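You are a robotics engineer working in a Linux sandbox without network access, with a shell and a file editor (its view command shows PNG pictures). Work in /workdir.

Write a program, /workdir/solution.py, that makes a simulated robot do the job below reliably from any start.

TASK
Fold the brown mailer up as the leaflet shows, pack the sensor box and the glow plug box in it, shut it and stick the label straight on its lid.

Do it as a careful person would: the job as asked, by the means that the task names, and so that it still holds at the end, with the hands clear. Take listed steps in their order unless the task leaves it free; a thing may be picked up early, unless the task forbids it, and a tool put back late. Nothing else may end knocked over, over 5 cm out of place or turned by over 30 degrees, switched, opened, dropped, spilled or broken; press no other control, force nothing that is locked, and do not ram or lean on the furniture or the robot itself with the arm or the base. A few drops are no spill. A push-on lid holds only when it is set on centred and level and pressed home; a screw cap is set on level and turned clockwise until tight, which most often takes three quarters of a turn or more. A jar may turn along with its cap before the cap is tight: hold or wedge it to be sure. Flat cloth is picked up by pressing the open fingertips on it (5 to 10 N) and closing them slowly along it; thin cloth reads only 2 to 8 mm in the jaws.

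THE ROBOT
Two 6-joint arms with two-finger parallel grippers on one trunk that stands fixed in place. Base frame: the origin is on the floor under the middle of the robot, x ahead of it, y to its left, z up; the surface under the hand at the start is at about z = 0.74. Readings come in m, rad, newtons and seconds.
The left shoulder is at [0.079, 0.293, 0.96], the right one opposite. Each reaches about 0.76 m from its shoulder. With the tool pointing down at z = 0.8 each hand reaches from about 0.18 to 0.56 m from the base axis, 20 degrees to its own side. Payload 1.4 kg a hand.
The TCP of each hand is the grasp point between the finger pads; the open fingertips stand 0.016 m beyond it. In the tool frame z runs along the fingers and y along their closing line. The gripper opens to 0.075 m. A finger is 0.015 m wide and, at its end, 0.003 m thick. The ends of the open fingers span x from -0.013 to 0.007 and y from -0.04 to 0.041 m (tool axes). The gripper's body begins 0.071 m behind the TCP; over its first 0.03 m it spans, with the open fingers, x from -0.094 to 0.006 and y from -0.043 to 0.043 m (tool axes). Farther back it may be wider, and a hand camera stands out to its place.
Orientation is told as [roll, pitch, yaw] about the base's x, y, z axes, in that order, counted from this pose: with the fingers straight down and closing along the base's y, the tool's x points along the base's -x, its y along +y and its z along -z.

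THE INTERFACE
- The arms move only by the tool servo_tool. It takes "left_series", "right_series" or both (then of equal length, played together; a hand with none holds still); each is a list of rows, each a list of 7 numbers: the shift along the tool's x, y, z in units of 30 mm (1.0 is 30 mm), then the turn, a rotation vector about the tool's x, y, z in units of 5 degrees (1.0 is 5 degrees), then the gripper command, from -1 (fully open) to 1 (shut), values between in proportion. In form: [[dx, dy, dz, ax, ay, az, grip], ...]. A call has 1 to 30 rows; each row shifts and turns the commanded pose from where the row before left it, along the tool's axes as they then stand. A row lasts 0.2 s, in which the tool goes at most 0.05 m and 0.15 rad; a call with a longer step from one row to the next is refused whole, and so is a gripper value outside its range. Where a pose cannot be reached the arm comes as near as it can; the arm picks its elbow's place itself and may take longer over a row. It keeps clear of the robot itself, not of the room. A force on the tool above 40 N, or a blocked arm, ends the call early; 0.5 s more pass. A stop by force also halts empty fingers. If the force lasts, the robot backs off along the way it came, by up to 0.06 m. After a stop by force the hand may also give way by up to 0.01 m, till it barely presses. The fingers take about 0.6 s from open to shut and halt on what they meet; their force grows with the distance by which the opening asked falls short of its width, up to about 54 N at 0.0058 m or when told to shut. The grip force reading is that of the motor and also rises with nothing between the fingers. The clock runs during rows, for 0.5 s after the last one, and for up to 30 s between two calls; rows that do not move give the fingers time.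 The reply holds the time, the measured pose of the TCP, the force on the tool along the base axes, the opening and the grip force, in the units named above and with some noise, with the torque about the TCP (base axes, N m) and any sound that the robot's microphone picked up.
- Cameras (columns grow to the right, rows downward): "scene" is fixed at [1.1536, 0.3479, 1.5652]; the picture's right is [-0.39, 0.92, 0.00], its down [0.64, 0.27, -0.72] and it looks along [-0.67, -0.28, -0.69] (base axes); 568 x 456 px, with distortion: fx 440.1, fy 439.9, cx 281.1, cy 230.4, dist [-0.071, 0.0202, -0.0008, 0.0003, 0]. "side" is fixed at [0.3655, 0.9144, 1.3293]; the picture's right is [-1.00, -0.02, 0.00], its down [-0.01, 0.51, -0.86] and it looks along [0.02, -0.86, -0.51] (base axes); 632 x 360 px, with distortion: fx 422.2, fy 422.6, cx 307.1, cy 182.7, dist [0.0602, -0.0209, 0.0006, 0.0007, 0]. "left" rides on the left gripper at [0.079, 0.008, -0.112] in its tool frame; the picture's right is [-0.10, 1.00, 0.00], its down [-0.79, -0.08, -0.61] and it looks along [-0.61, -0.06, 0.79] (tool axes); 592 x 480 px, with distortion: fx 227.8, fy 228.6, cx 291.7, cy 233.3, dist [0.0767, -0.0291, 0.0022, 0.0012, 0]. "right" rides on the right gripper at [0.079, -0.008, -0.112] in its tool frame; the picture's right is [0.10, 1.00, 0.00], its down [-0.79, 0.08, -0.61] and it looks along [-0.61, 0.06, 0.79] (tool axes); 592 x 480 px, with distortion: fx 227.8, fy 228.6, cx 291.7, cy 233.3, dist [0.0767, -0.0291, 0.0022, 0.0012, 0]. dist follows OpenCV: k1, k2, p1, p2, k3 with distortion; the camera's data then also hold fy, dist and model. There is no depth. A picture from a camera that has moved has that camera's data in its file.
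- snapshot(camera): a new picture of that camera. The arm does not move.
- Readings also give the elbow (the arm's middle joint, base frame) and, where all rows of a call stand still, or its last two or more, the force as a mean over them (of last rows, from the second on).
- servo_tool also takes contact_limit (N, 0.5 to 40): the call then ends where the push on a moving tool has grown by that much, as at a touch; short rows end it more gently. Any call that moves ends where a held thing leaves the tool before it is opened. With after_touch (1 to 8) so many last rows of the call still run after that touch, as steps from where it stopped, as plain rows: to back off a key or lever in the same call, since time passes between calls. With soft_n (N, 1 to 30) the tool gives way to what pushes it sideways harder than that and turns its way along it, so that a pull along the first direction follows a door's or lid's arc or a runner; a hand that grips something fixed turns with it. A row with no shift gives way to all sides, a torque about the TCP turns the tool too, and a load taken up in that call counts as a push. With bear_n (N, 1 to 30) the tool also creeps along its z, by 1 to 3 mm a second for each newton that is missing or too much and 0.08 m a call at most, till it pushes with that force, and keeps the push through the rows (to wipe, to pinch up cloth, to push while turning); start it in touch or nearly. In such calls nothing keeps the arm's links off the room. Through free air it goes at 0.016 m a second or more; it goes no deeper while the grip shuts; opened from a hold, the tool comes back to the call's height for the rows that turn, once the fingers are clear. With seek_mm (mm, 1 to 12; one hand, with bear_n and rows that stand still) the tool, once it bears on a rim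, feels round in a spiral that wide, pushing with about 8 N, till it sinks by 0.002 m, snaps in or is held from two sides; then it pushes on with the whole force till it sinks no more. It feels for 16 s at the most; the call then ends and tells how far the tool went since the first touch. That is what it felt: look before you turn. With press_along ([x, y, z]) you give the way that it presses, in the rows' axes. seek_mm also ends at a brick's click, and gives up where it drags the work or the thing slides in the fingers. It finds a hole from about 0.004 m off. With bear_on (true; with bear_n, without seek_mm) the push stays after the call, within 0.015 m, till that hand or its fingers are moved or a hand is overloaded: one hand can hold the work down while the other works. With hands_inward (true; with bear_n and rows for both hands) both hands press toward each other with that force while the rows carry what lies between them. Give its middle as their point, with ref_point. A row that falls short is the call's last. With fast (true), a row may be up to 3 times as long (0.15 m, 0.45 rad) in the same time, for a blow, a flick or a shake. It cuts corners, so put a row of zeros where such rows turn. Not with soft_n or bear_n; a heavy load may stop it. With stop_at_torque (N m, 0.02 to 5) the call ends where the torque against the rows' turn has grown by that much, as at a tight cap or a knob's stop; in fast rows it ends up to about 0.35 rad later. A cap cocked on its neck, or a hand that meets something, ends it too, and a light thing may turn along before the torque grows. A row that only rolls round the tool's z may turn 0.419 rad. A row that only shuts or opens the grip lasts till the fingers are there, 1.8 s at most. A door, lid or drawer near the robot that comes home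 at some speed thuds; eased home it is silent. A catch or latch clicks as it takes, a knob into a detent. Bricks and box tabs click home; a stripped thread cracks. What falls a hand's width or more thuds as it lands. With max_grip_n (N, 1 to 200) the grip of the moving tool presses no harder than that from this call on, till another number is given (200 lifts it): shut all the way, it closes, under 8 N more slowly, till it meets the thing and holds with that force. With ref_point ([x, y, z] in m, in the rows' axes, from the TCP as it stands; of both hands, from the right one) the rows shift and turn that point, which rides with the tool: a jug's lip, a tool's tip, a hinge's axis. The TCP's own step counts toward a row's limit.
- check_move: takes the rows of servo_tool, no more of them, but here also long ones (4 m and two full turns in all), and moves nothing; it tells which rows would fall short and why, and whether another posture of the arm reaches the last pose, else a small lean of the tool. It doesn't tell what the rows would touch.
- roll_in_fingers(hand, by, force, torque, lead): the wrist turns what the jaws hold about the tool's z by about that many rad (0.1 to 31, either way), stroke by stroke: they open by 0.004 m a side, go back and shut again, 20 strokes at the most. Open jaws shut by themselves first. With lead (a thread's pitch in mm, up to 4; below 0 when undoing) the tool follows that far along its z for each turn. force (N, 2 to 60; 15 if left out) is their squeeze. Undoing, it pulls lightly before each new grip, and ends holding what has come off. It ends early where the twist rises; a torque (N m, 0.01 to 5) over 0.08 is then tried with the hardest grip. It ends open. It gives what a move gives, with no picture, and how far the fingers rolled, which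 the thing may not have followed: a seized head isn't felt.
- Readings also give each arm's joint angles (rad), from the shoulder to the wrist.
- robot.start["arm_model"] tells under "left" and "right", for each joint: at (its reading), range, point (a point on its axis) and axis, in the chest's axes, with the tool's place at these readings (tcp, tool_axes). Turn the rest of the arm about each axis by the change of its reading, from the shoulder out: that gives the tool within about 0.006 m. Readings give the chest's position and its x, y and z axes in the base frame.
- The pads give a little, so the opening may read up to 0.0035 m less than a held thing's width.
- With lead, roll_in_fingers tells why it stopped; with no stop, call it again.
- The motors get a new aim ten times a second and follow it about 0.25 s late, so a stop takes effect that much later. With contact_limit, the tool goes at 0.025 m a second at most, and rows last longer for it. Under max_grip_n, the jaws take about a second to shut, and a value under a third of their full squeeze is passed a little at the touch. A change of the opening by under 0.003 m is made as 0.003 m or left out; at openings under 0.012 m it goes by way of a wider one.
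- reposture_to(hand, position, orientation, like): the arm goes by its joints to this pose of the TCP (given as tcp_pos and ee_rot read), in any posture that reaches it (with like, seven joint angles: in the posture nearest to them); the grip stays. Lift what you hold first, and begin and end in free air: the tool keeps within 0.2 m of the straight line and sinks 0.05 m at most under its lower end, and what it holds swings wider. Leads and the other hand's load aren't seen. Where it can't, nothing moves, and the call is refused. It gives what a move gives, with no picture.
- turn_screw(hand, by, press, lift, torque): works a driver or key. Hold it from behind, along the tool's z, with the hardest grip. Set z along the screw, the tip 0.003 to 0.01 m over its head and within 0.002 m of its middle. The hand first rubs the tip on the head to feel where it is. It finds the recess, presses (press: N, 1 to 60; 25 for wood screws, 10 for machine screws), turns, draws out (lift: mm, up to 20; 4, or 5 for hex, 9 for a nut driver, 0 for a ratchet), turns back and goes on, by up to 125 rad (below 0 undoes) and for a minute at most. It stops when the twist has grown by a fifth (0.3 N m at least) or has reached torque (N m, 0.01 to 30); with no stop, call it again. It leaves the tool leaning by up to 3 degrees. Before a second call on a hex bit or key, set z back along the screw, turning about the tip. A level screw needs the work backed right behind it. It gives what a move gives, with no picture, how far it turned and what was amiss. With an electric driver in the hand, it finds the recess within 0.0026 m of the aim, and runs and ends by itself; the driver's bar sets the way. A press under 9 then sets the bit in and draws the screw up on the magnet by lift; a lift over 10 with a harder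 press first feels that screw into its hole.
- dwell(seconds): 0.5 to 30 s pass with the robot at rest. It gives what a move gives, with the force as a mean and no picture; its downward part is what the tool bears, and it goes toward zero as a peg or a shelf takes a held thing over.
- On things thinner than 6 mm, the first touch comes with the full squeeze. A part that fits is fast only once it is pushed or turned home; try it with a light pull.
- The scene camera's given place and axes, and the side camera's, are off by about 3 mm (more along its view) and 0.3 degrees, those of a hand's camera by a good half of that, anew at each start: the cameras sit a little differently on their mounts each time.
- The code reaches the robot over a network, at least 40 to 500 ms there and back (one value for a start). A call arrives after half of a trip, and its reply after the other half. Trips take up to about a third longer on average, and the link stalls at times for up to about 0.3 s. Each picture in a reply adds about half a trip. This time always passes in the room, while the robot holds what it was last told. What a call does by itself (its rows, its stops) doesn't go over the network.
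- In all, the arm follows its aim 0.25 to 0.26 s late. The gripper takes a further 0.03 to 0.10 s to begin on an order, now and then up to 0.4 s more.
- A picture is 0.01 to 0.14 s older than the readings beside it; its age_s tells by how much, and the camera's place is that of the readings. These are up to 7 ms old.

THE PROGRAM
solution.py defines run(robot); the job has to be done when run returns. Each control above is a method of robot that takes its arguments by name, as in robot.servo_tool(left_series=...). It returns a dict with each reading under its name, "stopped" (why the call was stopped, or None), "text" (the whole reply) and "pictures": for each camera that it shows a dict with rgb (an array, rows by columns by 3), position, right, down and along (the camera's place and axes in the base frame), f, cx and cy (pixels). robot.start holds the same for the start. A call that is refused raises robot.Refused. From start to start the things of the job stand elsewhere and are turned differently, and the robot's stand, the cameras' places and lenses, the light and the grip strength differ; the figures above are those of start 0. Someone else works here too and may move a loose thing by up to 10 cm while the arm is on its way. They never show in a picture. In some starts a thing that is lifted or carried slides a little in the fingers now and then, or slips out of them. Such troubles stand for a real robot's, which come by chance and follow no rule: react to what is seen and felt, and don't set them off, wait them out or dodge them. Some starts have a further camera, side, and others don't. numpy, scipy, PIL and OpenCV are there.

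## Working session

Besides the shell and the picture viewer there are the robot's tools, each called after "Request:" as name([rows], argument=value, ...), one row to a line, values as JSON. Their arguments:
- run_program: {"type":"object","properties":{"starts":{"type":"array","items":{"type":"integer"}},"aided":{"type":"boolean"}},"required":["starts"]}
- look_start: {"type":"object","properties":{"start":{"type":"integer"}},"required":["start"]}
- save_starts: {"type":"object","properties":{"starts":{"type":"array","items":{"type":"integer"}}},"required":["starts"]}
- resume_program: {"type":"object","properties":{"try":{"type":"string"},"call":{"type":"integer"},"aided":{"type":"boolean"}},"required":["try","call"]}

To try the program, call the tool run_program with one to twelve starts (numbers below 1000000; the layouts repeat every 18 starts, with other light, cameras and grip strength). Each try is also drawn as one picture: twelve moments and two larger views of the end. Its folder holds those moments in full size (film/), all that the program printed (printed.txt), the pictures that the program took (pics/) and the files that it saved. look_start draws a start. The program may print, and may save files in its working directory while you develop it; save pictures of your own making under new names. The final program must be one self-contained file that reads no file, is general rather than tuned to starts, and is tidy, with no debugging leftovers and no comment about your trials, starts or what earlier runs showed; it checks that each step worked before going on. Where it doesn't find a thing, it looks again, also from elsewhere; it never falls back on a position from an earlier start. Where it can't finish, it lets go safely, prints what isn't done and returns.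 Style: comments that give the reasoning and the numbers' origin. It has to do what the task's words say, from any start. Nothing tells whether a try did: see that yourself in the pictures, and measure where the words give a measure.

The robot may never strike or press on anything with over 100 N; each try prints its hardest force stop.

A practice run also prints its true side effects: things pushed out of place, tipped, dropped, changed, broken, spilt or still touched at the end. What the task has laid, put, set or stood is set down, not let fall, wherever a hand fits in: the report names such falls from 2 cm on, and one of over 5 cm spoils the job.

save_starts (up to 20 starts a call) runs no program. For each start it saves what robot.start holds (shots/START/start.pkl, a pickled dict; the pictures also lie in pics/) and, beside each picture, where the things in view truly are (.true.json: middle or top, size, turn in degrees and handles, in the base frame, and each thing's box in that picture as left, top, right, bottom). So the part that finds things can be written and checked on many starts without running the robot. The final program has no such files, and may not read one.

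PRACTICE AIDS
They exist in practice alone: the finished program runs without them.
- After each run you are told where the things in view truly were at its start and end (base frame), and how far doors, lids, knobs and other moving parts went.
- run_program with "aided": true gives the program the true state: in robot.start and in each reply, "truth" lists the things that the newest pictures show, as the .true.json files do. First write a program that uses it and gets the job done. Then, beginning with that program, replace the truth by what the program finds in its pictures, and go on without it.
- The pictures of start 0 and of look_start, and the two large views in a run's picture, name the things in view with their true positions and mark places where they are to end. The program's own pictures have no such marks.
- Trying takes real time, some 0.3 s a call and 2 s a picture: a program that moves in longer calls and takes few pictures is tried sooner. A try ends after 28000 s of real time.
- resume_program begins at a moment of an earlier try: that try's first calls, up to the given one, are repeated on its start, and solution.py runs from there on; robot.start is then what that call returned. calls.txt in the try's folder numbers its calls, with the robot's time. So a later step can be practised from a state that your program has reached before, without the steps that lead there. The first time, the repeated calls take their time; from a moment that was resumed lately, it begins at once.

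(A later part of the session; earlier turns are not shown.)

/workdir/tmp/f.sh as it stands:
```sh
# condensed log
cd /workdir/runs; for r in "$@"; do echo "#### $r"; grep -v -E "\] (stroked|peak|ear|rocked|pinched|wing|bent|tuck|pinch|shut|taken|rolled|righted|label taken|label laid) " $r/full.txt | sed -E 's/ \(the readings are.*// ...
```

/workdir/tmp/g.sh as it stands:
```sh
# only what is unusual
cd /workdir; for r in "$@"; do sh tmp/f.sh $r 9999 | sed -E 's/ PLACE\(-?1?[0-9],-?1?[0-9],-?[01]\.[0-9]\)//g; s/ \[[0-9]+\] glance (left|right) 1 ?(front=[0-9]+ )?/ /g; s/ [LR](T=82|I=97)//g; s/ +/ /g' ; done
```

```bash
cd /workdir && cat src/50_rig.py
```

```text
# ------------------------------------------------------------------ moving the arms

FULL_OPENING = 0.075
ROWS_PER_CALL, ROW_TIME = 30, 0.2
DRIVE_STEP = 0.014                 # how far a loaded hand goes between two readings
# Ways round things, shortest first: how far the hand rises, draws back toward its shoulder and steps aside.
DETOURS = sorted(((rise, back, aside) for rise in (0, 0.025, 0.05, 0.1, 0.18, 0.25) for back in (0, 0.05, 0.11)
                  for aside in (0, 0.06, 0.14)), key=lambda way: np.dot(way, [1, 1.2, 1.4]))
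# Friction keeps each joint this far behind its aim (rad), so the aim is led by as much.
LAG = np.array([0.003, 0.012, 0.010, 0.006, 0.006, 0.006])
# N m per rad between a joint and its aim, from pressing on the table and reading the force.
STIFFNESS = np.array([80.0, 80.0, 80.0, 10.0, 10.0, 10.0])
# Rad per N m between a motor and its link: pressed on the table, the tips read 3 to 8 mm too low.
FLEX = np.array([0.0005, 0.0007, 0.0005, 0.008, 0.010, 0.010])


def tool(point, to_camera, lean=0.0, toward=None):
    """A fingertip pose. Upright, the fingers point down and the camera stands out along to_camera;
    from there the wrist is leant by `lean` degrees toward the level direction `toward`."""
    x = unit([to_camera[0], to_camera[1], 0])
    R = np.array([x, np.cross(-Z, x), -Z]).T
    if lean:
        R = turn(rad(lean) * np.cross(Z, unit(x if toward is None else toward))) @ R
    return pose(point, R)


class Aim:
    """A waypoint: the fingertips' pose, the opening (None keeps it), and the force and torque
    that they are to put on the work there."""

    def __init__(self, at, width=None, force=(0, 0, 0), torque=(0, 0, 0)):
        self.at, self.width, self.push = at, width, np.r_[force, torque].astype(float)

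    def within(self, frame):
        R = frame[:3, :3]
        return Aim(frame @ self.at, self.width, R @ self.push[:3], R @ self.push[3:])

    def moved(self, d):
        return Aim(shifted(self.at, d), self.width)

    def pushing(self, force):
        return Aim(self.at, self.width, force)


class Arm:
    """What is known of one arm's command; the rows of servo_tool are steps from the last one."""

    def __init__(self, chain, joints):
        self.chain, self.width = chain, FULL_OPENING
        self.load = NO_LOAD                 # balls that fill what the hand carries
        self.restart(joints)

    def restart(self, joints):
        self.q = joints.copy()              # where the joints are meant to be
        self.push = np.zeros(6)
        self.lead = np.zeros(6)             # against friction
        self.late = False
        self.aim = self.chain.tip(joints)   # the pose that the robot has been given

    @property
    def knot(self):
        return np.r_[self.q, self.push, self.width]

    def wound(self, knot):
        """The joint aims that make the soft joints deliver a knot's force."""
        return knot[:6] + self.chain.jacobian(knot[:6]).T @ knot[6:12] * (1 / STIFFNESS + FLEX)

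    def bend(self):
        """How much farther the motors have turned than the links, under the present force."""
        return self.chain.jacobian(self.q).T @ self.push * FLEX

    def row(self, knot):
        """The row that leads to a knot of a path: six joint positions, force, torque and opening."""
        self.lead = np.clip(self.lead + 2 * (knot[:6] - self.q), -LAG, LAG)
        self.q, self.push, self.width = knot[:6], knot[6:12], knot[12]
        aim = self.chain.tip(np.clip(self.wound(knot) + self.lead, *(self.chain.range + [0.004, -0.004]).T))
        # A row may not be longer than 0.05 m and 0.15 rad; what is left over goes into the next.
        length = max(np.divide(gap(self.aim @ inverse(TIP), aim @ inverse(TIP)), [0.045, 0.14]))
        self.late = length > 1
        aim = between(self.aim, aim, 1 / length) if self.late else aim
        step = TIP @ inverse(self.aim) @ aim @ inverse(TIP)
        self.aim = aim
        grip = np.clip(1 - 2 * self.width / FULL_OPENING, -1, 1)
        return [*(step[:3, 3] / 0.03).tolist(), *(deg(turn_of(step[:3, :3])) / 5).tolist(), float(grip)]


class Rig:
    """The robot, moved in true base-frame poses of the fingertips."""

    def __init__(self, robot):
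        self.robot, self.reading = robot, robot.start
        chest = np.array(self.reading["chest position"])
        self.chains = {hand: Chain(self.reading["arm_model"][hand], chest) for hand in HANDS}
        self.arms = {hand: Arm(self.chains[hand], self.joints(hand)) for hand in HANDS}
        self.tracker = Tracker(self.chains)
        self.clicks = 0
        self.fixed_cameras = [c for c in ("scene", "side") if c in robot.start["pictures"]]

    def joints(self, hand):
        return np.array(self.reading[hand + "_joint angles"])[JOINTS]

    def width(self, hand):
        return self.reading[hand + "_gripper_width"]

    def tip(self, hand):
        """Where the fingertips are."""
        return self.chains[hand].tip(self.joints(hand) - self.arms[hand].bend(), self.tracker[hand])

    def goal(self, hand):
        """Where they were last sent."""
        return self.chains[hand].tip(self.arms[hand].q, self.tracker[hand])

    def behind(self, hand):
        return (self.goal(hand) - self.tip(hand))[:3, 3]

    def pace(self, hand, aims, speed):
        """How many rows the way to each of some aims takes."""
        arm, counts = self.arms[hand], []
        last, width = Aim(self.goal(hand), None, *arm.push.reshape(2, 3)), arm.width
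        for aim in aims:
            (distance, angle), newtons = gap(last.at, aim.at), np.linalg.norm((aim.push - last.push)[:3])
            distance = max(distance, newtons / 700)     # the arm gives about 700 N/m
            angle += 0.02 * newtons                     # and the wrist up to 0.02 rad/N
            opening = 0 if aim.width is None else aim.width - width
            rows = max(distance / (speed * ROW_TIME), angle / min(0.11, speed * ROW_TIME * 8), abs(opening) / 0.025)
            counts.append(max(1, int(np.ceil(rows - 1e-6))))
            last, width = aim, width + opening
        return counts

    def plan(self, hand, aims, counts):
        """Knots, a row apart, along straight lines through the aims."""
        arm, error = self.arms[hand], self.tracker[hand]
        knot, last, path = arm.knot, self.goal(hand), []
        for aim, rows in zip(aims, counts):
            start, end = knot[6:], np.r_[aim.push, knot[12] if aim.width is None else aim.width]
            for share in np.arange(1, rows + 1) / rows:
                q = arm.chain.solve(between(last, aim.at, share), error)
                if arm.chain.margin(q) < 0:
                    raise Blocked(f"the {hand} hand cannot reach where it has to go")
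                knot = np.r_[q, start + share * (end - start)]
                path.append(knot)
            last = aim.at
        return path

    def balls(self, hand, q=None, width=None):
        """Balls that fill an arm where it is meant to be, or at other joint readings."""
        arm, error = self.arms[hand], self.tracker[hand]
        q = (arm.q if q is None else q) + arm.chain.offsets(arm.q, error)
        centres, radii = arm_balls(arm.chain, q, arm.width if width is None else width, arm.load)
        return apply(arm.chain.foot(error), centres), radii

    def check_room(self, paths):
        balls = {hand: self.balls(hand, paths[hand][:, :6], paths[hand][:, 12].max()) if hand in paths
                 else self.balls(hand) for hand in HANDS}
        # The robot itself judges the poses that it is given, which lie up to 9 cm beyond a pressing hand.
        given = [arm_balls(self.chains[hand], np.array([self.arms[hand].wound(knot) for knot in path]), path[:, 12].max())
                 for hand, path in paths.items()]
        if apart(*balls.values()).min() < 0.006 or min(clearance(b, TRUNK).min() for b in [*balls.values(), *given]) < 0.002:
            raise Blocked("the arm would touch the robot")

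    def play(self, paths, **options):
        """Runs joint paths of one or both arms together; tells whether they got to their ends."""
        paths = {hand: np.array(path) for hand, path in paths.items()}
        count = max(len(path) for path in paths.values())
        self.check_room(paths)
        rows = {hand: [self.arms[hand].row(knot) for knot in path] for hand, path in paths.items()}
        while any(self.arms[hand].late for hand in paths):
            count += 1
            for hand, path in paths.items():
                rows[hand].append(self.arms[hand].row(path[-1]))
        for first in range(0, count, ROWS_PER_CALL):
            series = {hand + "_series": rows[hand][first:first + ROWS_PER_CALL] for hand in paths}
            before = {hand: self.joints(hand) for hand in HANDS}
            self.reading = self.robot.servo_tool(**series, **options)
            self.clicks += str(self.reading.get("heard")).count("click")
            short = [hand for hand in paths if any(key.startswith(hand + " hand out of reach") for key in self.reading)]
            if self.reading["stopped"] or short:
                # The robot has dropped the old command and goes on from where the arm stands.
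                holds = {hand: [self.arms[hand].knot] for hand in HANDS if hand not in paths and self.arms[hand].push.any()}
                for hand in HANDS if self.reading["stopped"] else paths:
                    self.arms[hand].restart(self.joints(hand) if hand in paths else before[hand])
                if holds and self.reading["stopped"]:
                    self.play({hand: path * 3 for hand, path in holds.items()})
                return False
        return True

    def move(self, hand, aims, speed=0.15, **options):
        return self.move_both({hand: aims}, speed, **options)

    def move_both(self, ways, speed=0.15, **options):
        """Moves along straight lines; two hands pass their aims in step."""
        counts = np.max([self.pace(hand, aims, speed) for hand, aims in ways.items()], 0)
        return self.play({hand: self.plan(hand, aims, counts) for hand, aims in ways.items()}, **options)

    def grip(self, hand, width, **options):
        self.play({hand: [np.r_[self.arms[hand].knot[:12], width]]}, **options)

    def correction(self, hand, axes):
        """The change of force, along the given axes, that would bring the fingertips to their goal."""
        J = self.chains[hand].jacobian(self.arms[hand].q)[:3]
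        give = axes @ (J * (1 / STIFFNESS + FLEX)) @ J.T @ axes.T
        return np.linalg.solve(give, axes @ self.behind(hand)) @ axes

    def drive(self, hand, aims, limit=16.0, tolerance=0.003, tries=2, astray=np.inf):
        """Follows a path against a load. The arm gives 3 to 7 mm a newton, so after each short step
        the force that the aims foresee is put right by what the hand has fallen behind."""
        arm = self.arms[hand]
        stops, last, width = [], Aim(self.goal(hand)), arm.width
        for aim in aims:
            n = max(1, int(np.ceil(np.dot(gap(last.at, aim.at), [1, 0.05]) / DRIVE_STEP - 0.3)))
            new, more = width if aim.width is None else aim.width, (aim.push - last.push)[:3] / n
            stops += [Aim(between(last.at, aim.at, t), width + t * (new - width), more) for t in np.arange(1, n + 1) / n]
            last, width = aim, new
        halts = 0
        for i, stop in enumerate(stops + [Aim(last.at, width)] * tries):
            if i >= len(stops) and np.linalg.norm(self.behind(hand)) < tolerance:
                return
            force = arm.push[:3] + stop.push[:3] + 0.9 * self.correction(hand, np.eye(3))
            halts += not self.move(hand, [stop.pushing(force * min(1, limit / (np.linalg.norm(force) + 1e-9)))], 0.1)
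            if halts > 2:
                raise Failed(f"the {hand} arm is held up")
            if np.linalg.norm(self.behind(hand)) > astray:
                raise Failed(f"the {hand} hand has slid off its way")

    def travel(self, hand, aim, obstacles, room=0.015):
        """Goes through free air, joint by joint, by the first of some detours that keeps clear."""
        arm, chain, error = self.arms[hand], self.chains[hand], self.tracker[hand]
        width = arm.width if aim.width is None else aim.width
        ends = self.goal(hand), aim.at
        last = chain.solve(aim.at, error)
        if chain.margin(last) < 0:
            raise Blocked(f"the {hand} hand cannot reach where it has to go")
        other, best = self.balls(OTHER[hand]), (-room, None)
        for rise, back, aside in DETOURS:
            level = max(T[2, 3] for T in ends) + rise
            stops = [chain.solve(shifted(T, Z * (level - T[2, 3]) - SIDE[hand] * aside * Y
                                         + back * unit((chain.point[0] - T[:3, 3]) * [1, 1, 0])), error)
                     for T in ends if rise or back or aside]
            if len(arm.load) and not np.isnan(stops).any():
                stops = self._level(chain, *(stops or [arm.q, last]))
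            stops = [arm.q] + [np.clip(q, *(chain.range + [0.05, -0.05]).T) for q in stops if not np.isnan(q).any()] + [last]
            q = np.vstack([np.linspace(a, b, self._rows(chain, a, b) + 1)[1:] for a, b in zip(stops, stops[1:])])
            balls = self.balls(hand, np.vstack([arm.q, q]), max(width, arm.width))
            to_robot = np.minimum(clearance(balls, TRUNK), apart(balls, other) - 0.012)
            if to_robot[1:].min() < 0.003:
                continue
            # Near its ends a way may be as tight as the ends themselves are.
            gaps = np.minimum(clearance(balls, obstacles), to_robot)
            slack = 0.002 * np.arange(len(gaps)) - 0.004
            allowed = np.minimum(room, np.minimum(gaps[0] + slack, gaps[-1] + slack[::-1]))
            best = max(best, ((gaps - allowed).min(), q), key=lambda pair: pair[0])
            if best[0] >= 0:
                break
        q = best[1]
        if q is None:
            raise Blocked(f"the {hand} hand finds no free way")
        done = self.play({hand: np.c_[q, np.zeros((len(q), 6)), np.linspace(arm.width, width, len(q) + 1)[1:]]})
        # A stop leaves the robot's own command a little off ours. In free air the joints show by how much.
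        if done and (np.abs(self.joints(hand) - arm.q) > 0.008 + 1.5 * LAG).any():
            arm.aim, arm.q = chain.tip(self.joints(hand) + arm.lead), self.joints(hand)
            self.play({hand: [np.r_[last, np.zeros(6), width]] * 2})
        return done

    @staticmethod
    def _level(chain, a, b):
        """Joint positions from a to b on which a load neither dips nor climbs out of its way."""
        poses = chain.tip(np.linspace(a, b, 5))
        poses[:, 2, 3] = np.linspace(*poses[[0, -1], 2, 3], 5)
        return chain.angles(poses)

    @staticmethod
    def _rows(chain, a, b):
        """Rows for a move between two joint positions, at 0.2 m and 0.6 rad a second at most."""
        poses = chain.tip(np.linspace(a, b, 7))
        return 1 + int(6 * max(max(np.divide(gap(A, B), [0.04, 0.12])) for A, B in zip(poses, poses[1:])))
```

```bash
cd /workdir && cat tmp/c16.py; cat tmp/c42.py; sed -n '/raising the front/,$p' runs/080_start129/full.txt | cut -c1-260 | head -40
```

```text
import sys; sys.path.insert(0,'/workdir/dev')
from lib import *
# run:hand:from:to
np.set_printoptions(precision=0)
for run,h,a,b in [a.split(':') for a in sys.argv[1:]]:
    D=load(run); print('==',run)
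    for e in D['log']:
        if int(a)<=e['n']<=int(b):
            if 'pic' in e: print(e['n'],e['kw']['camera'],end='; '); continue
            tr=Tracker(D['chains']); tr.x=e['x']; r=e['r']; M=inverse(tr.frame)
            q=np.array(r[h+'_joint angles'])[JOINTS]; arm=Arm(D['chains'][h],e['qd'][h]); arm.push=e['push'][h]
            tip=(M@D['chains'][h].tip(q-arm.bend(),tr[h]))[:3,3]*1e3; goal=(M@D['chains'][h].tip(arm.q,tr[h]))[:3,3]*1e3
            f=lambda v:' '.join('%.0f'%x for x in v)
            print(e['n'],''.join(k[0] for k in e['kw'] if 'series' in k),'tip',f(tip),'| off',f(tip-goal),'| F',f(M[:3,:3]@arm.push[:3]),'| w%.1f'%(r[h+'_gripper_width']*1e3))
import sys; sys.path.insert(0,'/workdir/dev')
RUN,key,call=sys.argv[1:4]; sys.argv=sys.argv[:1]
from flow import *
D=load(RUN); ck=D['ckpt'][key]; r=Ideal(int(RUN[9:])); g=r.g=Dry(r); g.__dict__.update(ck['extra']); g.tracker.x=ck['x']; g.tracker.locked=ck['locked']; g.out=''; g.rng=np.random.default_rng(0); g.kick=-5
for h in HANDS: g.arms[h].__dict__.update(ck['arms'][h])
g.reading=ck['reading']; e=next(e for e in D['log'] if e['n']==int(call)); g.tracker.x=e['x'].copy(); print({k:place_of(inverse(v[0]))*[1e3,1e3,57.3] for k,v in g.things.items()},g.awkward)
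old=Rig.check_room
def cr(self,paths):
    balls = {hand: self.balls(hand, paths[hand][:, :6], paths[hand][:, 12].max()) if hand in paths else self.balls(hand) for hand in HANDS}
    given = [arm_balls(self.chains[hand], np.array([self.arms[hand].wound(knot) for knot in path]), path[:, 12].max()) for hand, path in paths.items()]
    try: old(self,paths)
    except Blocked: print('apart',apart(*balls.values()).min(),'beam',[round(clearance(b, [BEAM]).min(),4) for b in [*balls.values(), *given]],[(self.chains[h].tip(p[[0,-1],:6])[:,:3,3]*1000).round() for h,p in paths.items()],paths['left'][-1,6:9],[f'{f.name}:{f.lineno}' for f in traceback.extract_stack()[-5:-1]]); raise
Rig.check_room=cr
st=g.stages()
while not [s for s in g.pending(st[:1]) if 'moving' not in s.what]: del st[0]
st=[[s for s in x if 'moving' not in s.what] for x in st]
step=g.pending(st)[0]; print(step.what,g.tracker['mailer'][:3])
print([round(float(g.room_here([n])),2) for n in step.needs])
try: g.attempt(step,[s.needs for s in g.pending(st)[1:] if s.needs])
except Failed as e: print(e)
print(g.out)
for step in (mm(-215, 140, 18), mm(-215, 40, 112), mm(-160, 0, 112)):
    aim=berth_aim('glow plug box').moved(step); print(round(g.room_here([('left',aim)]),2),(g.tracker.frame@aim.at)[:3,3],end=' ')
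print()
  == raising the front wall
  to [437.5 120. ] -30 room 0.10
[196 t=361] look 0.94 (456,130,-26) back=83 
  to [425. 140.] -25 room 1.20
raising the front wall: the arm would touch the robot
[209 t=400] look 0.96  
  == raising the front wall
  to [412.5 180. ] -20 room 1.21
raising the front wall: the arm would touch the robot
[222 t=438] look 0.96  
  == raising the front wall
  to [387.5 100. ] -35 room 0.80
raising the front wall: the arm would touch the robot
[240 t=487] PEER left [485.6 193.2 943.6] True
[244 t=487] look 0.97 tuck 0.97  
  == raising the front wall
  to [400. 180.] -20 room 1.20
raising the front wall: the arm would touch the robot
[257 t=523] look 0.96  
  == raising the front wall
  to [387.5 100. ] -35 room 0.80
raising the front wall: the arm would touch the robot
[270 t=561] look 0.96  
FAILED raising the front wall did not succeed ['raising the front wall']
finished 270 560.7
== ckpt end call 270 t=561
```

```bash
cd /workdir && cat src/70_watch.py
```

```text
# ------------------------------------------------------------------ looking about

NEARBY = grid_of(*[np.arange(-0.12, 0.13, 0.03)] * 2, rad(np.arange(-45, 46, 15)))    # someone may move a thing by 10 cm
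INSIDE = grid_of(np.arange(-0.045, 0.05, 0.015), np.arange(-0.036, 0.04, 0.012), rad(np.arange(-90, 90, 15)))
# Poses of the left hand over the blank's middle that turn each joint well: place, camera's heading, lean, its heading.
CALIBRATION = [(mm(0, 40, 150), 180, 0, 0), (mm(20, 40, 110), 130, 35, 130), (mm(0, 70, 120), 80, 20, 160),
               (mm(40, 80, 110), 160, 45, 75), (mm(-30, 40, 110), 220, 35, 120), (mm(0, 120, 100), 170, 25, -110)]
RESTS = {hand: Aim(tool([0.30, -0.33 * SIDE[hand], 0.95], -X)) for hand in HANDS}      # out of the way, before each shoulder


class Watcher(Rig):
    """Knows where everything is, and moves the hands between those things."""

    def __init__(self, robot):
        super().__init__(robot)
        self.things = {}        # blocks of what stands on the table beside the mailer
        self.packed = {}        # boxes in the mailer: x, y, yaw in its frame
        self.clamped = None     # (hand, wall) while a hand holds the mailer by a wall
        self.off_table = []     # blocks of the air beyond the table's near and left edge
        self.let_go_at = None   # where a box last left the hand
        self.tints = {}         # how bright and warm the table looks to each camera

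    def trace(self, *a, **k):
        pass

    def view(self, camera, picture=None):
        """Takes a picture and works out what the robot and the other things hide in it."""
        picture = picture or self.robot.snapshot(camera=camera)["pictures"][camera]
        arm = self.arms.get(camera)
        view = View(camera, picture, self.joints(camera), arm.bend(), np.linalg.norm(arm.push[:3])) if arm else View(camera, picture)
        self.tracker.place(view)
        balls = []
        for hand in HANDS:
            q = self.joints(hand) - self.arms[hand].bend()
            centres, radii = self.balls(hand, q, self.width(hand))
            points = self.chains[hand].links(q)[1]
            balls += [(centres, radii + (0.002 if hand == camera else 0.007)), (np.linspace(points[0], points[2], 10), np.full(10, 0.055))]
        view.hide_robot(*(np.concatenate(part) for part in zip(*balls)))
        view.hide(self.things.values())
        if camera not in self.tints:
            table = grid_of(np.arange(0.3, 0.6, 0.01), np.arange(-0.45, 0.45, 0.01), [TABLE])
            uv = view.project(table)
            light, warmth = (view.pick(image, uv[view.shows(table, uv)]) for image in (view.light, view.warmth))
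            lit = np.percentile(light, 70)
            self.tints[camera] = lit, np.median(warmth[light >= lit])
        view.balance(*self.tints[camera])
        return view

    def angle(self, crease):
        return self.tracker.angle(crease)

    def placed(self, aims):
        return [aim.within(self.tracker.frame) for aim in aims]

    def obstacles(self):
        return panel_blocks(self.tracker["mailer"]) + list(self.things.values())

    def comfort(self, hand, poses, width, obstacles, room=0.025, push=None, frames=None):
        """1 or more where a hand can well take a pose, and push there; 0 or less where it cannot.

        With the mailer's frame for each pose, the forearm also has to clear the lid."""
        chain = self.chains[hand]
        q = chain.angles(poses)
        balls = arm_balls(chain, np.nan_to_num(q), width or 0)
        q = q - self.tracker[hand][:6]
        # At 35 degrees the elbow has 5 mm of reach left, at 60 degrees 30 mm.
        scores = [chain.margin(q) / 0.35, (np.nan_to_num(deg(q[:, 2])) - 35) / 25,
                  clearance(balls, TRUNK) / 0.03, clearance(balls, obstacles) / room]
        if frames is not None and self.angle("back") > 45:
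            lid = panel_blocks(self.tracker["mailer"], ("lid", "tuck", "left wing", "right wing"))
            lid = [(back @ self.tracker.frame @ inverse(frames), low, high) for back, low, high in lid]
            scores.append(0.5 + clearance((balls[0][:, balls[1] == LINK_RADIUS], LINK_RADIUS), lid) / 0.016)
        if push is not None:
            q = q + (push[:, None] @ chain.jacobian(q))[:, 0] * (1 / STIFFNESS + FLEX)
            scores.append(clearance(arm_balls(chain, np.nan_to_num(q), width or 0), TRUNK) / 0.025)
        return np.min(scores, 0)

    def reach(self, hand, aim):
        """Travels to an aim in the base frame; an idle other hand makes way if it has to."""
        obstacles = self.obstacles() + [TABLE_TOP]
        try:
            return self.travel(hand, aim, obstacles)
        except Blocked:
            if self.arms[OTHER[hand]].push.any():
                raise
            self.travel(OTHER[hand], RESTS[OTHER[hand]], obstacles)
            return self.travel(hand, aim, obstacles)

    def park(self, hand):
        if gap(self.goal(hand), RESTS[hand].at)[0] > 0.02:
            self.reach(hand, RESTS[hand])

    def park_both(self):
        for hand in HANDS:
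            with suppress(Failed):
                self.park(hand)

    def withdraw(self):
        """Takes both hands off the work, from wherever a step has ended."""
        self.clamped = None
        for hand in sorted(HANDS, key=lambda hand: np.linalg.norm(self.arms[hand].push)):
            arm = self.arms[hand]
            if clearance(self.balls(hand), self.obstacles() + [TABLE_TOP]) > 0.015 and not arm.push.any():
                continue
            with suppress(Failed):
                self.play({hand: [np.r_[self.joints(hand) - arm.bend(), np.zeros(6), arm.width]] * 4})
                arm.load = NO_LOAD
                self.grip(hand, min(FULL_OPENING, self.width(hand) + 0.012), max_grip_n=200)
            for way in (-0.06 * self.goal(hand)[:3, 2], 0.06 * Z):
                with suppress(Failed):
                    self.move(hand, [Aim(self.goal(hand)).moved(way)], 0.08)
                    break

    def peer(self, hand, target, bearings, rises, distance):
        """Brings a hand's camera to that distance from a point, from the roomiest of these directions (degrees)."""
        chain, poses = self.chains[hand], []
        # The fingers fill the picture from 32 degrees off their own direction on; 15 is the middle of the rest.
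        seat = pose(mm(79, -8 * SIDE[hand], -128), turn(-rad(15) * Y))
        for bearing in rad(bearings):
            for rise in rad(rises):
                out = np.cos(rise) * heading(bearing) + np.sin(rise) * Z
                camera = tool(target + distance * out, heading(bearing), 90 - deg(rise))
                poses += [camera @ pose(R=turn(Z * roll)) @ inverse(seat) for roll in rad(np.arange(0, 360, 20))]
        q = np.nan_to_num(chain.angles(np.array(poses)))
        score = np.minimum(self.comfort(hand, np.array(poses), 0, self.obstacles() + [TABLE_TOP], 0.04),
                           apart(arm_balls(chain, q, 0), self.balls(OTHER[hand])) / 0.06)
        best = np.argmax(np.minimum(score, 1) - 0.03 * np.abs(q - self.arms[hand].q).sum(1))
        if score[best] < 0.5:
            return False
        try:
            return self.reach(hand, Aim(poses[best], 0))
        except Failed:
            return False

    # -------------------------------------------------------------- the mailer

    def views(self, *cameras):
        return [self.view(camera) for camera in (*self.fixed_cameras, *(cameras or HANDS))]

    def glance(self, hand):
        """A picture from where a hand has just come to; the other cameras help if the mailer is not as expected."""
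        self.tracker.loosen(0.0015, 1)
        if self.tracker.follow([self.view(hand)], enough=0.7) <= 0.7:
            self.tracker.loosen(0.005, 2.5)
            if self.tracker.follow(self.views(), self.tracker["mailer"][:3] + NEARBY) <= POOR_FIT:
                raise Moved("the mailer is not where it was")

    def look(self):
        """Brings the mailer's model up to date, looking again from elsewhere while any of it is in doubt.

        Returns the last pictures."""
        self.tracker.loosen(0.004, 2.5)
        for tries in range(5):
            views = self.views()
            fit = self.tracker.follow(views, self.tracker["mailer"][:3] + NEARBY if tries < 2 else HAUNTS["mailer"])
            panel = next((crease for crease in CREASES if self.tracker.doubt(crease) > SURE), "floor")
            self.trace(f"look {fit:.2f} {panel}")
            if fit > (0.68 if tries < 2 else POOR_FIT) and (panel == "floor" or tries >= 2):
                return views
            if fit <= POOR_FIT:
                self.withdraw()
                self.tracker.loosen(0.01, 7)
                if tries == 0:
                    self.park_both()
                    continue
            frames = self.tracker.frames
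            target = apply(frames[NAMES.index(panel)], OUTLINES[panel].mean(0))
            free = sorted((hand for hand in HANDS if not self.arms[hand].push.any()), key=lambda hand: (hand in panel) == tries % 2)
            rises = (35, 50) if tries % 2 else (60, 78)
            bearings = [b for b in range(0, 360, 30) if panel_hits(
                frames, target + 0.3 * heading(rad(b)) + 0.3 * np.tan(rad(rises[0])) * Z, target[None]).min() > -0.005]
            any(self.peer(hand, target, bearings or [180], rises, 0.24 if fit > POOR_FIT else 0.4) for hand in free)
        raise Failed("the mailer cannot be made out")

    def calibrate(self, hand):
        """Pictures of the flat blank from six postures show the arm's errors to about 1 mm. Returns them."""
        chain, flip, views = self.chains[hand], np.array([1, -SIDE[hand], 1]), []
        for offset, camera, lean, toward in CALIBRATION:
            # Where a pose over the blank is too tight, one nearer to the arm's own ground does as well.
            middles = np.linspace(self.tracker.frame[:3, 3], flip * [0.37, 0.12, TABLE + 0.02], 8)
            poses = np.array([tool(m + flip * offset, flip * heading(rad(camera)), lean, flip * heading(rad(toward))) for m in middles])
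            with suppress(Failed):
                self.reach(hand, Aim(poses[np.argmax(self.comfort(hand, poses, 0, self.obstacles(), 0.04).clip(max=0.7))], 0))
                views.append(self.view(hand))
                self.tracker.follow(views[-1:])
        self.park(hand)
        return views

    # -------------------------------------------------------------- the other things

    def measure_table(self, views):
        """Finds the table's near left corner. Beyond its edges, a blue leg could pass for a box."""
        xs, ys = np.arange(0.6, 0.1, -0.005), np.arange(-0.4, 0.9, 0.005)
        cells, votes = grid_of(xs, ys, [TABLE]), 0
        for view in views:
            uv = view.project(cells)
            votes = votes + view.shows(cells, uv) * view.pick(table_top(view), uv)
        near, left, _ = cells[np.argmax(votes.reshape(len(ys), -1).cumsum(0).cumsum(1))]
        self.trace(f"table {near:.3f} {left:.3f}")
        self.off_table = [block(pose(TABLE * Z), [-1, -1, -0.01], [near, 1, 0.025]), block(pose(TABLE * Z), [-1, left, -0.01], [1, 2, 0.025])]

    def spot(self, name, views, places):
        """The frame of a thing on the table, if the pictures show it."""
        others = panel_blocks(self.tracker["mailer"]) + self.off_table + [thing for key, thing in self.things.items() if key != name]
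        for view in views:
            view.hide(others)
        return SHAPES[name].find(views, places)

    def spot_on_mailer(self, name, views, height, screens):
        """The x, y, yaw in the mailer's frame of a thing at that height over its floor, if the pictures show it."""
        for view in views:
            view.hide(panel_blocks(self.tracker["mailer"], screens) + [self.things["easel"]])
        frame = SHAPES[name].find(views, INSIDE, shifted(self.tracker.frame, (height - TABLE) * Z))
        if frame is None:
            return None
        x, y, yaw = place_of(inverse(self.tracker.frame) @ frame)
        return np.array([x, y, wrap(yaw, np.pi)]) if abs(x) < 0.065 and abs(y) < 0.045 else None

    def seek(self, name, hand, notice, views=None):
        """Takes pictures until notice finds a thing in them: from here, from above where it should be, and all round."""
        if notice(views or self.views(hand)):
            return
        low, high = HAUNTS[name].min(0), HAUNTS[name].max(0)
        last = inverse(self.things[name][0])[:3, 3] if name in self.things else self.let_go_at
        likely = [] if last is None else [(last, (50, 70))]
        if name in BOXES and self.angle("left outer") > 60:
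            likely += [(self.tracker.frame[:3, 3], (76, 86))]
        around = [(np.r_[(low + (high - low) * [x, y, 0])[:2], TABLE], (40, 55, 70)) for x in (0.3, 0.65) for y in (0.5, 0.8, 0.2)]
        for targets in (likely, around):
            # Glare and what stands in the way change with the side that one looks from.
            for bearings in ((150, 180, 210), (30, 60, 90, 120), (240, 270, 300, 330)):
                for target, rises in targets:
                    if self.peer(hand, target, bearings, rises, 0.3) and notice(self.views(hand)):
                        return
        raise Failed(f"the {name} is nowhere to be seen")

    def notice_box(self, name, views):
        place = self.spot_on_mailer(name, views, CARD, CREASES) if self.angle("left outer") > 60 else None
        if place is not None:
            self.packed[name] = place
            self.things.pop(name, None)
            return True
        frame = self.spot(name, views, HAUNTS[name])
        if frame is not None:
            self.things[name] = SHAPES[name].block(frame)
        return frame is not None

    def notice_label(self, views):
        """Finds the feeder, and on one of its four sides the label."""
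        feeder = self.spot("feeder", views, HAUNTS["feeder"])
        frames = [inverse(self.things["feeder"][0])] if "feeder" in self.things else []
        if feeder is not None:
            frames += [feeder @ pose(R=turn(Z * a)) @ LABEL_ON_FEEDER for a in rad([0, 90, 180, 270])]
        label = SHAPES["label"].find(views, np.array([place_of(frame) for frame in frames]), pose(0.075 * Z)) if frames else None
        if label is not None:
            self.things["feeder"] = block(label, mm(-62, -42, -75), mm(62, 105, 12))
        return label is not None

    def notice_easel(self, views):
        frame = self.spot("easel", views, HAUNTS["easel"])
        if frame is not None:
            self.things["easel"] = block(frame @ SHAPES["easel"].seat, mm(0, -210, -150), mm(10, 210, 150))
        return frame is not None

    def find_box(self, name, views=None):
        self.seek(name, "left", partial(self.notice_box, name), views)

    def find_label(self, views=None):
        self.seek("feeder", "right", self.notice_label, views)

    def review(self):
        """Looks at what a step has left: the mailer, a box that was let go, and boxes that have been moved."""
        views = self.look()
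        for name in BOXES:
            if name in self.things:
                last = inverse(self.things[name][0])
                frame = self.spot(name, views, HAUNTS[name][np.linalg.norm(HAUNTS[name][:, :2] - last[:2, 3], axis=1) < 0.13])
                if frame is not None and gap(frame, last)[0] > 0.04:     # half hidden, a box may seem 3 cm off
                    self.things[name] = SHAPES[name].block(frame)
            elif name not in self.packed:
                self.find_box(name, views)

    def survey(self):
        """Finds everything on the table, in the first pictures and with the hands drawn aside, and calibrates the arms."""
        self.tracker.locked = set(CREASES)
        self.tracker.expect_place(HAUNTS["mailer"].mean(0), 0.1)
        views = [self.view(camera, picture) for camera, picture in self.robot.start["pictures"].items()]
        self.park_both()
        views += self.views()
        # The hands' cameras are some degrees off as yet, so the fixed ones are asked first.
        fixed = [view for view in views if view.camera not in HANDS]
        if all(self.tracker.follow(some, HAUNTS["mailer"], 0.6) <= 0.6 for some in (fixed, views)):
            self.look()
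        views = [view for view in views if view.camera not in HANDS or self.tracker.follow([view]) > POOR_FIT]
        self.seek("easel", "right", self.notice_easel, views)
        self.notice_label(views)
        self.park_both()
        left_views, right_views = (self.calibrate(hand) for hand in HANDS)
        for view in views + left_views + right_views:
            self.tracker.place(view)
        self.measure_table(views + left_views + right_views)
        self.find_label(views)
        for name in BOXES:
            self.find_box(name, views + left_views)
        self.tracker.locked = set()
```

```bash
cd /workdir && export OMP_NUM_THREADS=1; python3 tmp/c42.py 080_start129 209 209 2>&1 | cut -c1-700; python3 tmp/c42.py 080_start129 181 181 2>&1 | cut -c1-700
```

```text
Traceback (most recent call last):
  File "/workdir/tmp/c42.py", line 4, in <module>
    D=load(RUN); ck=D['ckpt'][key]; r=Ideal(int(RUN[9:])); g=r.g=Dry(r); g.__dict__.update(ck['extra']); g.tracker.x=ck['x']; g.tracker.locked=ck['locked']; g.out=''; g.rng=np.random.default_rng(0); g.kick=-5
                                      ~~~~~^^^^^^^^^^^^^^
  File "/workdir/dev/flow.py", line 7, in __init__
    def __init__(s,st): s.start=pickle.load(open(f'/workdir/shots/{st}/start.pkl','rb')); s.n=0; s.t=0; s.hit={}
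                                            ~~~~^^^^^^^^^^^^^^^^^^^^^^^^^^^^^^^^^^^^^^^
FileNotFoundError: [Errno 2] No such file or directory: '/workdir/shots/129/start.pkl'
Traceback (most recent call last):
  File "/workdir/tmp/c42.py", line 4, in <module>
    D=load(RUN); ck=D['ckpt'][key]; r=Ideal(int(RUN[9:])); g=r.g=Dry(r); g.__dict__.update(ck['extra']); g.tracker.x=ck['x']; g.tracker.locked=ck['locked']; g.out=''; g.rng=np.random.default_rng(0); g.kick=-5
                                      ~~~~~^^^^^^^^^^^^^^
  File "/workdir/dev/flow.py", line 7, in __init__
    def __init__(s,st): s.start=pickle.load(open(f'/workdir/shots/{st}/start.pkl','rb')); s.n=0; s.t=0; s.hit={}
                                            ~~~~^^^^^^^^^^^^^^^^^^^^^^^^^^^^^^^^^^^^^^^
FileNotFoundError: [Errno 2] No such file or directory: '/workdir/shots/129/start.pkl'
```

```bash
cd /workdir && export OMP_NUM_THREADS=1; cat dev/flow.py | cut -c1-330; sed -i 's|^D=load(RUN); ck=D\[.ckpt.\]\[key\];|D=load(RUN); ck=D["ckpt"][key]\nif not os.path.exists(f"/workdir/shots/{RUN[9:]}"): os.makedirs(f"/workdir/shots/{RUN[9:]}"); pickle.dump(D["start"],open(f"/workdir/shots/{RUN[9:]}/start.pkl","wb"))\npass;|' tmp/c42.py; python3 tmp/c42.py 080_start129 209 209 2>&1 | cut -c1-700; python3 tmp/c42.py 080_start129 181 181 2>&1 | cut -c1-700
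```

```text
"""Whole flow with an ideal robot and ideal outcomes: tests reach, room and routes only."""
import sys; sys.path.insert(0,'/workdir/dev')
from reach import *
EASEL=pickle.load(open('/workdir/tmp/easel.pkl','rb')) if os.path.exists('/workdir/tmp/easel.pkl') else {}
class Ideal:
    Refused=RuntimeError
    def __init__(s,st): s.start=pickle.load(open(f'/workdir/shots/{st}/start.pkl','rb')); s.n=0; s.t=0; s.hit={}
    def servo_tool(s,**k):
        g=s.g; r={'stopped':None,'heard':'click'*int(abs(g.arms['left'].push[2]+16)*abs(g.arms['right'].push[2]+16)<1e-6)}; s.n+=1; s.t+=k.get('seconds',0)+0.75+0.2*max([len(v) for n,v in k.items() if 'series' in n]+[0])
        for h,a in g.arms.items():
            r[h+'_joint angles']=list(np.insert(a.q+a.bend(),2,0)); r[h+'_gripper_width']=max(a.width,g.boxw if h=='left' else 0); r[h+'_finger_force']=0
            for n in('feeder','easel'):
                c=clearance(g.balls(h),[g.things[n]])
                if c<0.008 and 'label' not in g.now: b=g.balls(h); k=n,h,''.join(w[0] for w in g.now.split()),'>'.join(f.name for f in traceback.extract_stack()[4:-2]),int(np.argmin(clearance((b[0][:,None],b[1][:,None]),[g.things[n]])))-len(b[1]); s.hit[k]=min(s.hit.get(k,9),round(c*1000))
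        return r
    dwell=servo_tool
class Dry(Job):
    boxw=0; now=''; verbose=False
    def look(s): pass
    def withdraw(s):
        e=sys.exc_info()[1]; s.out+=' TROUBLE['+s.now+' '+'>'.join(f.name for f in traceback.extract_tb(e.__traceback__)[2:])+']'; super().withdraw()
    def glance(s,h): pass
    def push_tuck(s,lid,tuck,*j,limit): s.drive("right", s.placed([tuck_aim(lid, tuck, *j)]), limit=limit, tries=1); s.tracker.expect('tuck',tuck,1); return lid
    def find_label(s): pass
    def find_box(s,n): pass
    def review(s):
        for n in BOXES:
            if n not in s.things and n not in s.packed: T=s.goal('left'); s.box(n,[*T[:2,3],0]); s.boxw=0
    def press_label(s):
        super().press_label(); s.label=np.zeros(3); s.out+=' NOPEER-label'*(not s.peer("right", apply(s.tracker.frame, LABEL_SEAT[:3, 3]), range(90, 271, 30), (60, 78), 0.22))
    def box(s,n,p): s.things[n]=block(frame_at(p),BOXES[n]*[-.5,-.5,0],BOXES[n]*[.5,.5,1])
    def take(s,n): s.boxw=BOXES[n][1]; return super().take(n)
    def nudge(s,n): y=place_of(inverse(s.things[n][0]))[2]; super().nudge(n); s.box(n,[*s.goal('left')[:2,3]-[0.035,0],y]); s.out+=' draw%s'%(s.goal('left')[:2,3]*1000).round()
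    def trace(s,l,*a):
        if l.startswith('=='): s.now=l[3:]
        if l.startswith('to '): s.out+=' |'+''.join(w[0] for w in s.now.split() if w!='the')+l[2:].replace('. ',' ').replace('.]','').replace('[','').replace('  ',' ').replace('room ','r').replace('r1.00','')
        if l.startswith('taken') and l[-2:]!=' 0': s.out+=' '+l
    def play(s,paths,**k):
        if len(s.arms['left'].load) and 'left' in paths and len(paths['left'])>4: s.out+=' z%.0f'%(1000*(s.chains['left'].tip(np.array(paths['left'])[:,:6])[:,2,3].max()-0.747))
        return super().play(paths,**k)
    def noisy(s,ok,k,c,a):
        if ok: g=s.mailer_gap(np.linspace(a,a+c,10)).min(); s.out+=' GAP%.0f'%(g*1000)*int(g<0.008); s.tracker.x[:3]+=s.rng.normal(size=3)*[k,k,k*8]
        else: s.out+=' no'
        return ok
    def drag(s,c,detour=1): a=s.tracker.x[:3].copy(); return s.noisy(super().drag(c,detour),0.005,c,a)
    def carry(s,c): a=s.tracker.x[:3].copy(); return s.noisy(super().carry(c),0.003,c,a)
    def attempt(s,step,later):
        s.kick-=1
        if s.kick==-1:
            for _ in range(50):
                p=s.tracker.x[:3]+s.rng.uniform(-1,1,3)*[0.08,0.08,0.4]
                if s.mailer_gap(p[None])[0]>0.01 and p[0]>0.3: s.tracker.x[:3]=p; s.out+=' KICK'; break
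        super().attempt(step,later); w=step.what; E=lambda **k:[s.tracker.expect(n.replace('_',' '),a,1) for n,a in k.items()]; side=w.split()[2]
        if 'lifting' in w: E(**{w[12:-12]:17})
        if 'packing' in w: s.packed[w[12:]]=np.zeros(3); s.boxw=0; s.out+=' NOPEER-box'*(not s.peer('left',s.tracker.frame[:3,3],range(90,271,30),(78,88),.3))
        if 'making' in w: s.packed['glow plug box']=[0,-0.03,0]
        if 'laying' in w: s.out+=' '+str(s.label_way())
for st in map(int,sys.argv[1:]):
    seed=st; st%=1000; r=Ideal(st); g=r.g=Dry(r); T=truth_of(st); P=lambda t:[*t['centre'][:2],rad(t['yaw'])]; g.tracker.x[:3]=P(T['brown mailer']); g.out=''; g.rng=np.random.default_rng(seed); g.kick=g.rng.integers(22) if seed>999 else -1; t0=time.time()
    for n in BOXES: g.box(n,P(T[n]))
    g.off_table=[block(pose(TABLE * Z), [-1, 0.528, -0.01], [1, 2, 0.025])]
    g.things['feeder']=feeder_of(st); g.things['easel']=EASEL.get(st) or block(frame_at([{8:0.62,9:0.66,11:0.68}.get(st,max(0.7,g.tracker.x[0]+0.3)),0,0])@pose(R=turn(Y*rad(36))),[0,-.21,0],[.01,.21,.33])
    try: g.work(g.stages())
    except Exception as e: e=e.__context__ or e; g.out+=' FAIL '+g.now+': '+repr(e)+' '+' '.join(f'{f.name}:{f.lineno}' for f in traceback.extract_tb(e.__traceback__)[2:])
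    print(seed,'%d calls %.0fs cpu %.0f'%(r.n,r.t,time.time()-t0),r.hit or '',' '.join(g.out.replace('.5 ',' ').replace(']','').split()))
{'easel': array([809.81,  85.78,  -0.87]), 'feeder': array([ 380.48, -266.33,  -92.16]), 'sensor box': array([512.  , 556.  , 140.81]), 'glow plug box': array([318.  , 508.8 ,  90.36])} [array([ 0.46,  0.13, -0.46])]
raising the front wall [ 0.46  0.13 -0.46]
[0.2, 0.2, 0.2, 0.2, 0.2, 0.2]
apart 0.0052881162803919 beam [np.float64(0.2319), np.float64(0.078), np.float64(0.2185), np.float64(0.0523)] [array([[565.,  70., 784.],
       [565.,  70., 745.]]), array([[ 301., -316.,  946.],
       [ 335.,  195.,  752.]])] [  0.   0. -11.] ['drag:248', 'move_both:195', 'play:40', 'play:167']
the arm would touch the robot
 |rfw 387.5 100 ] -35 r0.80 no no
0.2 [0.32 0.35 0.77] 0.2 [0.27 0.27 0.86] 0.2 [0.3  0.21 0.86] 
{'easel': array([809.81,  85.78,  -0.87]), 'feeder': array([ 380.48, -266.33,  -92.16]), 'sensor box': array([512.  , 556.  , 140.81]), 'glow plug box': array([318.  , 508.8 ,  90.36])} []
raising the front wall [ 0.41  0.12 -0.28]
[1.3, 0.89, 1.3, 1.3, 1.3, 1.3]

0.94 [0.23 0.32 0.77] 0.43 [0.21 0.22 0.86] 1.3 [0.25 0.17 0.86] 
```

```bash
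cd /workdir && sh tmp/g.sh 080_start142 2>/dev/null | cut -c1-420 | sed -n '/raising back/,$p'; sh tmp/g.sh 080_start149 2>/dev/null | cut -c1-520 | sed -n '/raising back/,$p'
```

```text
 == raising back wall [166] look 0.91 (379,-9,-29) back=85 lid=-14 LBE=-30 RBE=-29
 == raising front wall [201] look 0.88 (379,-9,-29) front=88 LFE=-15 RFE=-10
 == lifting right inner flap's edge RFE=-14 [218] look 0.88 (377,-7,-29) tuck=19 RI=15
 == lifting left inner flap's edge to [475. 0.] -75 [239] look 0.97 (475,-0,-75) [252] look 0.97 (474,-1,-76) tuck=16 LI=14
 == folding left front ear [264] glance left 1 [282] look 0.96 (473,-1,-76) LFE=86
 == folding left back ear folding left back ear: left hand cannot reach where it has to go [290] look 0.99
 == folding left back ear to [450. 60.] -70 [309] look 0.98 (451,59,-70) folding left back ear: left hand cannot reach where it has to go [326] look 1.00 LW=3
 == folding left back ear to [450. -60.] -75 room 1.23 [343] look 0.96 (449,-59,-75) folding left back ear: left hand cannot reach where it has to go [360] look 0.95 RBE=-25
 == folding left back ear to [400. 0.] -80 LBE=-27 [379] look 0.96 (399,1,-80) LW=0 RBE=-28 folding left back ear: left hand cannot reach where it has to go [397] look 0.96 back=81 lid=-11
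 == folding left back ear to [387.5 -80. ] -85 [414] look 0.97 (387,-80,-85) folding left back ear: left hand cannot reach where it has to go [431] look 0.97 (383,-78,-85) RW=-6 FAILED folding left back ear did not succeed ['folding left back ear'] finished 431 611.3 == ckpt end call 431
#### 9999

 == raising back wall [167] look 0.90 (397,6,-29) back=86 LBE=-12 RBE=-13 
 == raising front wall [201] look 0.93 front=88 LFE=-12 RFE=-12 
 == lifting right inner flap's edge [215] look 0.95 (381,9,-29) RI=7 
 == lifting right inner flap's edge [230] look 0.95 (369,13,-28) back=82 RI=20 
 == lifting left inner flap's edge to [500. 20.] -70 room 1.28 [251] look 0.96 (499,17,-70) [266] look 0.93 (502,8,-71) LI=16 
 == folding left front ear [298] look 0.96 LFE=84 
 == folding left back ear [325] look 0.95 back=78 lid=-3 LBE=86 
 == rolling left wall [373] !! heard: click, click [382] look 0.94 lid=-0 tuck=10 LO=90 LT=80 LI=89 !LI=89(97) [386] look 0.94 LFE=90 LBE=90 
 == folding right front ear [420] look 0.96 tuck=11 RFE=81 
 == folding right back ear to [425. 100.] -100 room 1.29 [444] look 0.96 (423,100,-100) [476] look 0.88 RBE=85 
 == rolling right wall [510] !! (right hand): held thing left tool; commanded pose is now measured one [517] !! (right hand): held thing left tool; commanded pose is now measured one [528] look 0.93 lid=-4 RO=55 RT=19 RI=104 !RT=19(34) !RI=104(74) [532] look 0.94 RBE=89 RT=5 !RT=5(34) !RI=103(74)
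 == rolling right wall [556] !! (right hand): held thing left tool; commanded pose is now measured one [558] !! (right hand): held thing left tool; commanded pose is now measured one [560] !! (right hand): held thing left tool; commanded pose is now measured one [564] !! (right hand): held thing left tool; commanded pose is now measured one [576] look 0.92 RBE=7 RT=16 RI=93 !RBE=7(86) !RT=16(34) !RI=93(73) [580] look 0.93 RT=20 RI=87 !RBE=7(86) !RT=20(34) !RI=87(73)
 == rolling right wall [604] !! (right hand): held thing left tool; commanded pose is now measured one [607] !! (right hand): held thing left tool; commanded pose is now measured one [611] !! (right hand): held thing left tool; commanded pose is now measured one [623] look 0.91 (424,103,-101) RBE=7 RT=20 RI=102 !RBE=7(86) !RT=20(34) !RI=102(74) [627] look 0.92 RFE=89 RO=55 RT=15 RI=107 !RBE=7(86) !RT=15(34) !RI=107(74)
 == rolling right wall [649] !! (right hand): held thing left tool; commanded pose is now measured one [653] !! (right hand): held thing left tool; commanded pose is now measured one [654] !! (right hand): held thing left tool; commanded pose is now measured one [655] !! (right hand): held thing left tool; commanded pose is now measured one [659] !! (right hand): held thing left tool; commanded pose is now measured one [670] look 0.92 RFE=89 RBE=7 RT=18 RI=90 !RBE=7(86) !RT=18(34) !RI=90(73) [674] look 0.94 RO=55 R
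 == rolling right wall [698] !! (right hand): held thing left tool; commanded pose is now measured one [703] !! (right hand): held thing left tool; commanded pose is now measured one [714] look 0.93 (418,97,-102) RFE=91 RBE=5 RT=19 RI=90 !RBE=5(86) !RT=19(35) !RI=90(73) [718] look 0.94 RFE=88 RO=55 RT=26 RI=82 !RBE=5(86) !RT=26(35) !RI=82(73) FAILED rolling right wall did not succeed ['rolling right wall'] finished 726 937.1 == ckpt end call 726
#### 9999
```

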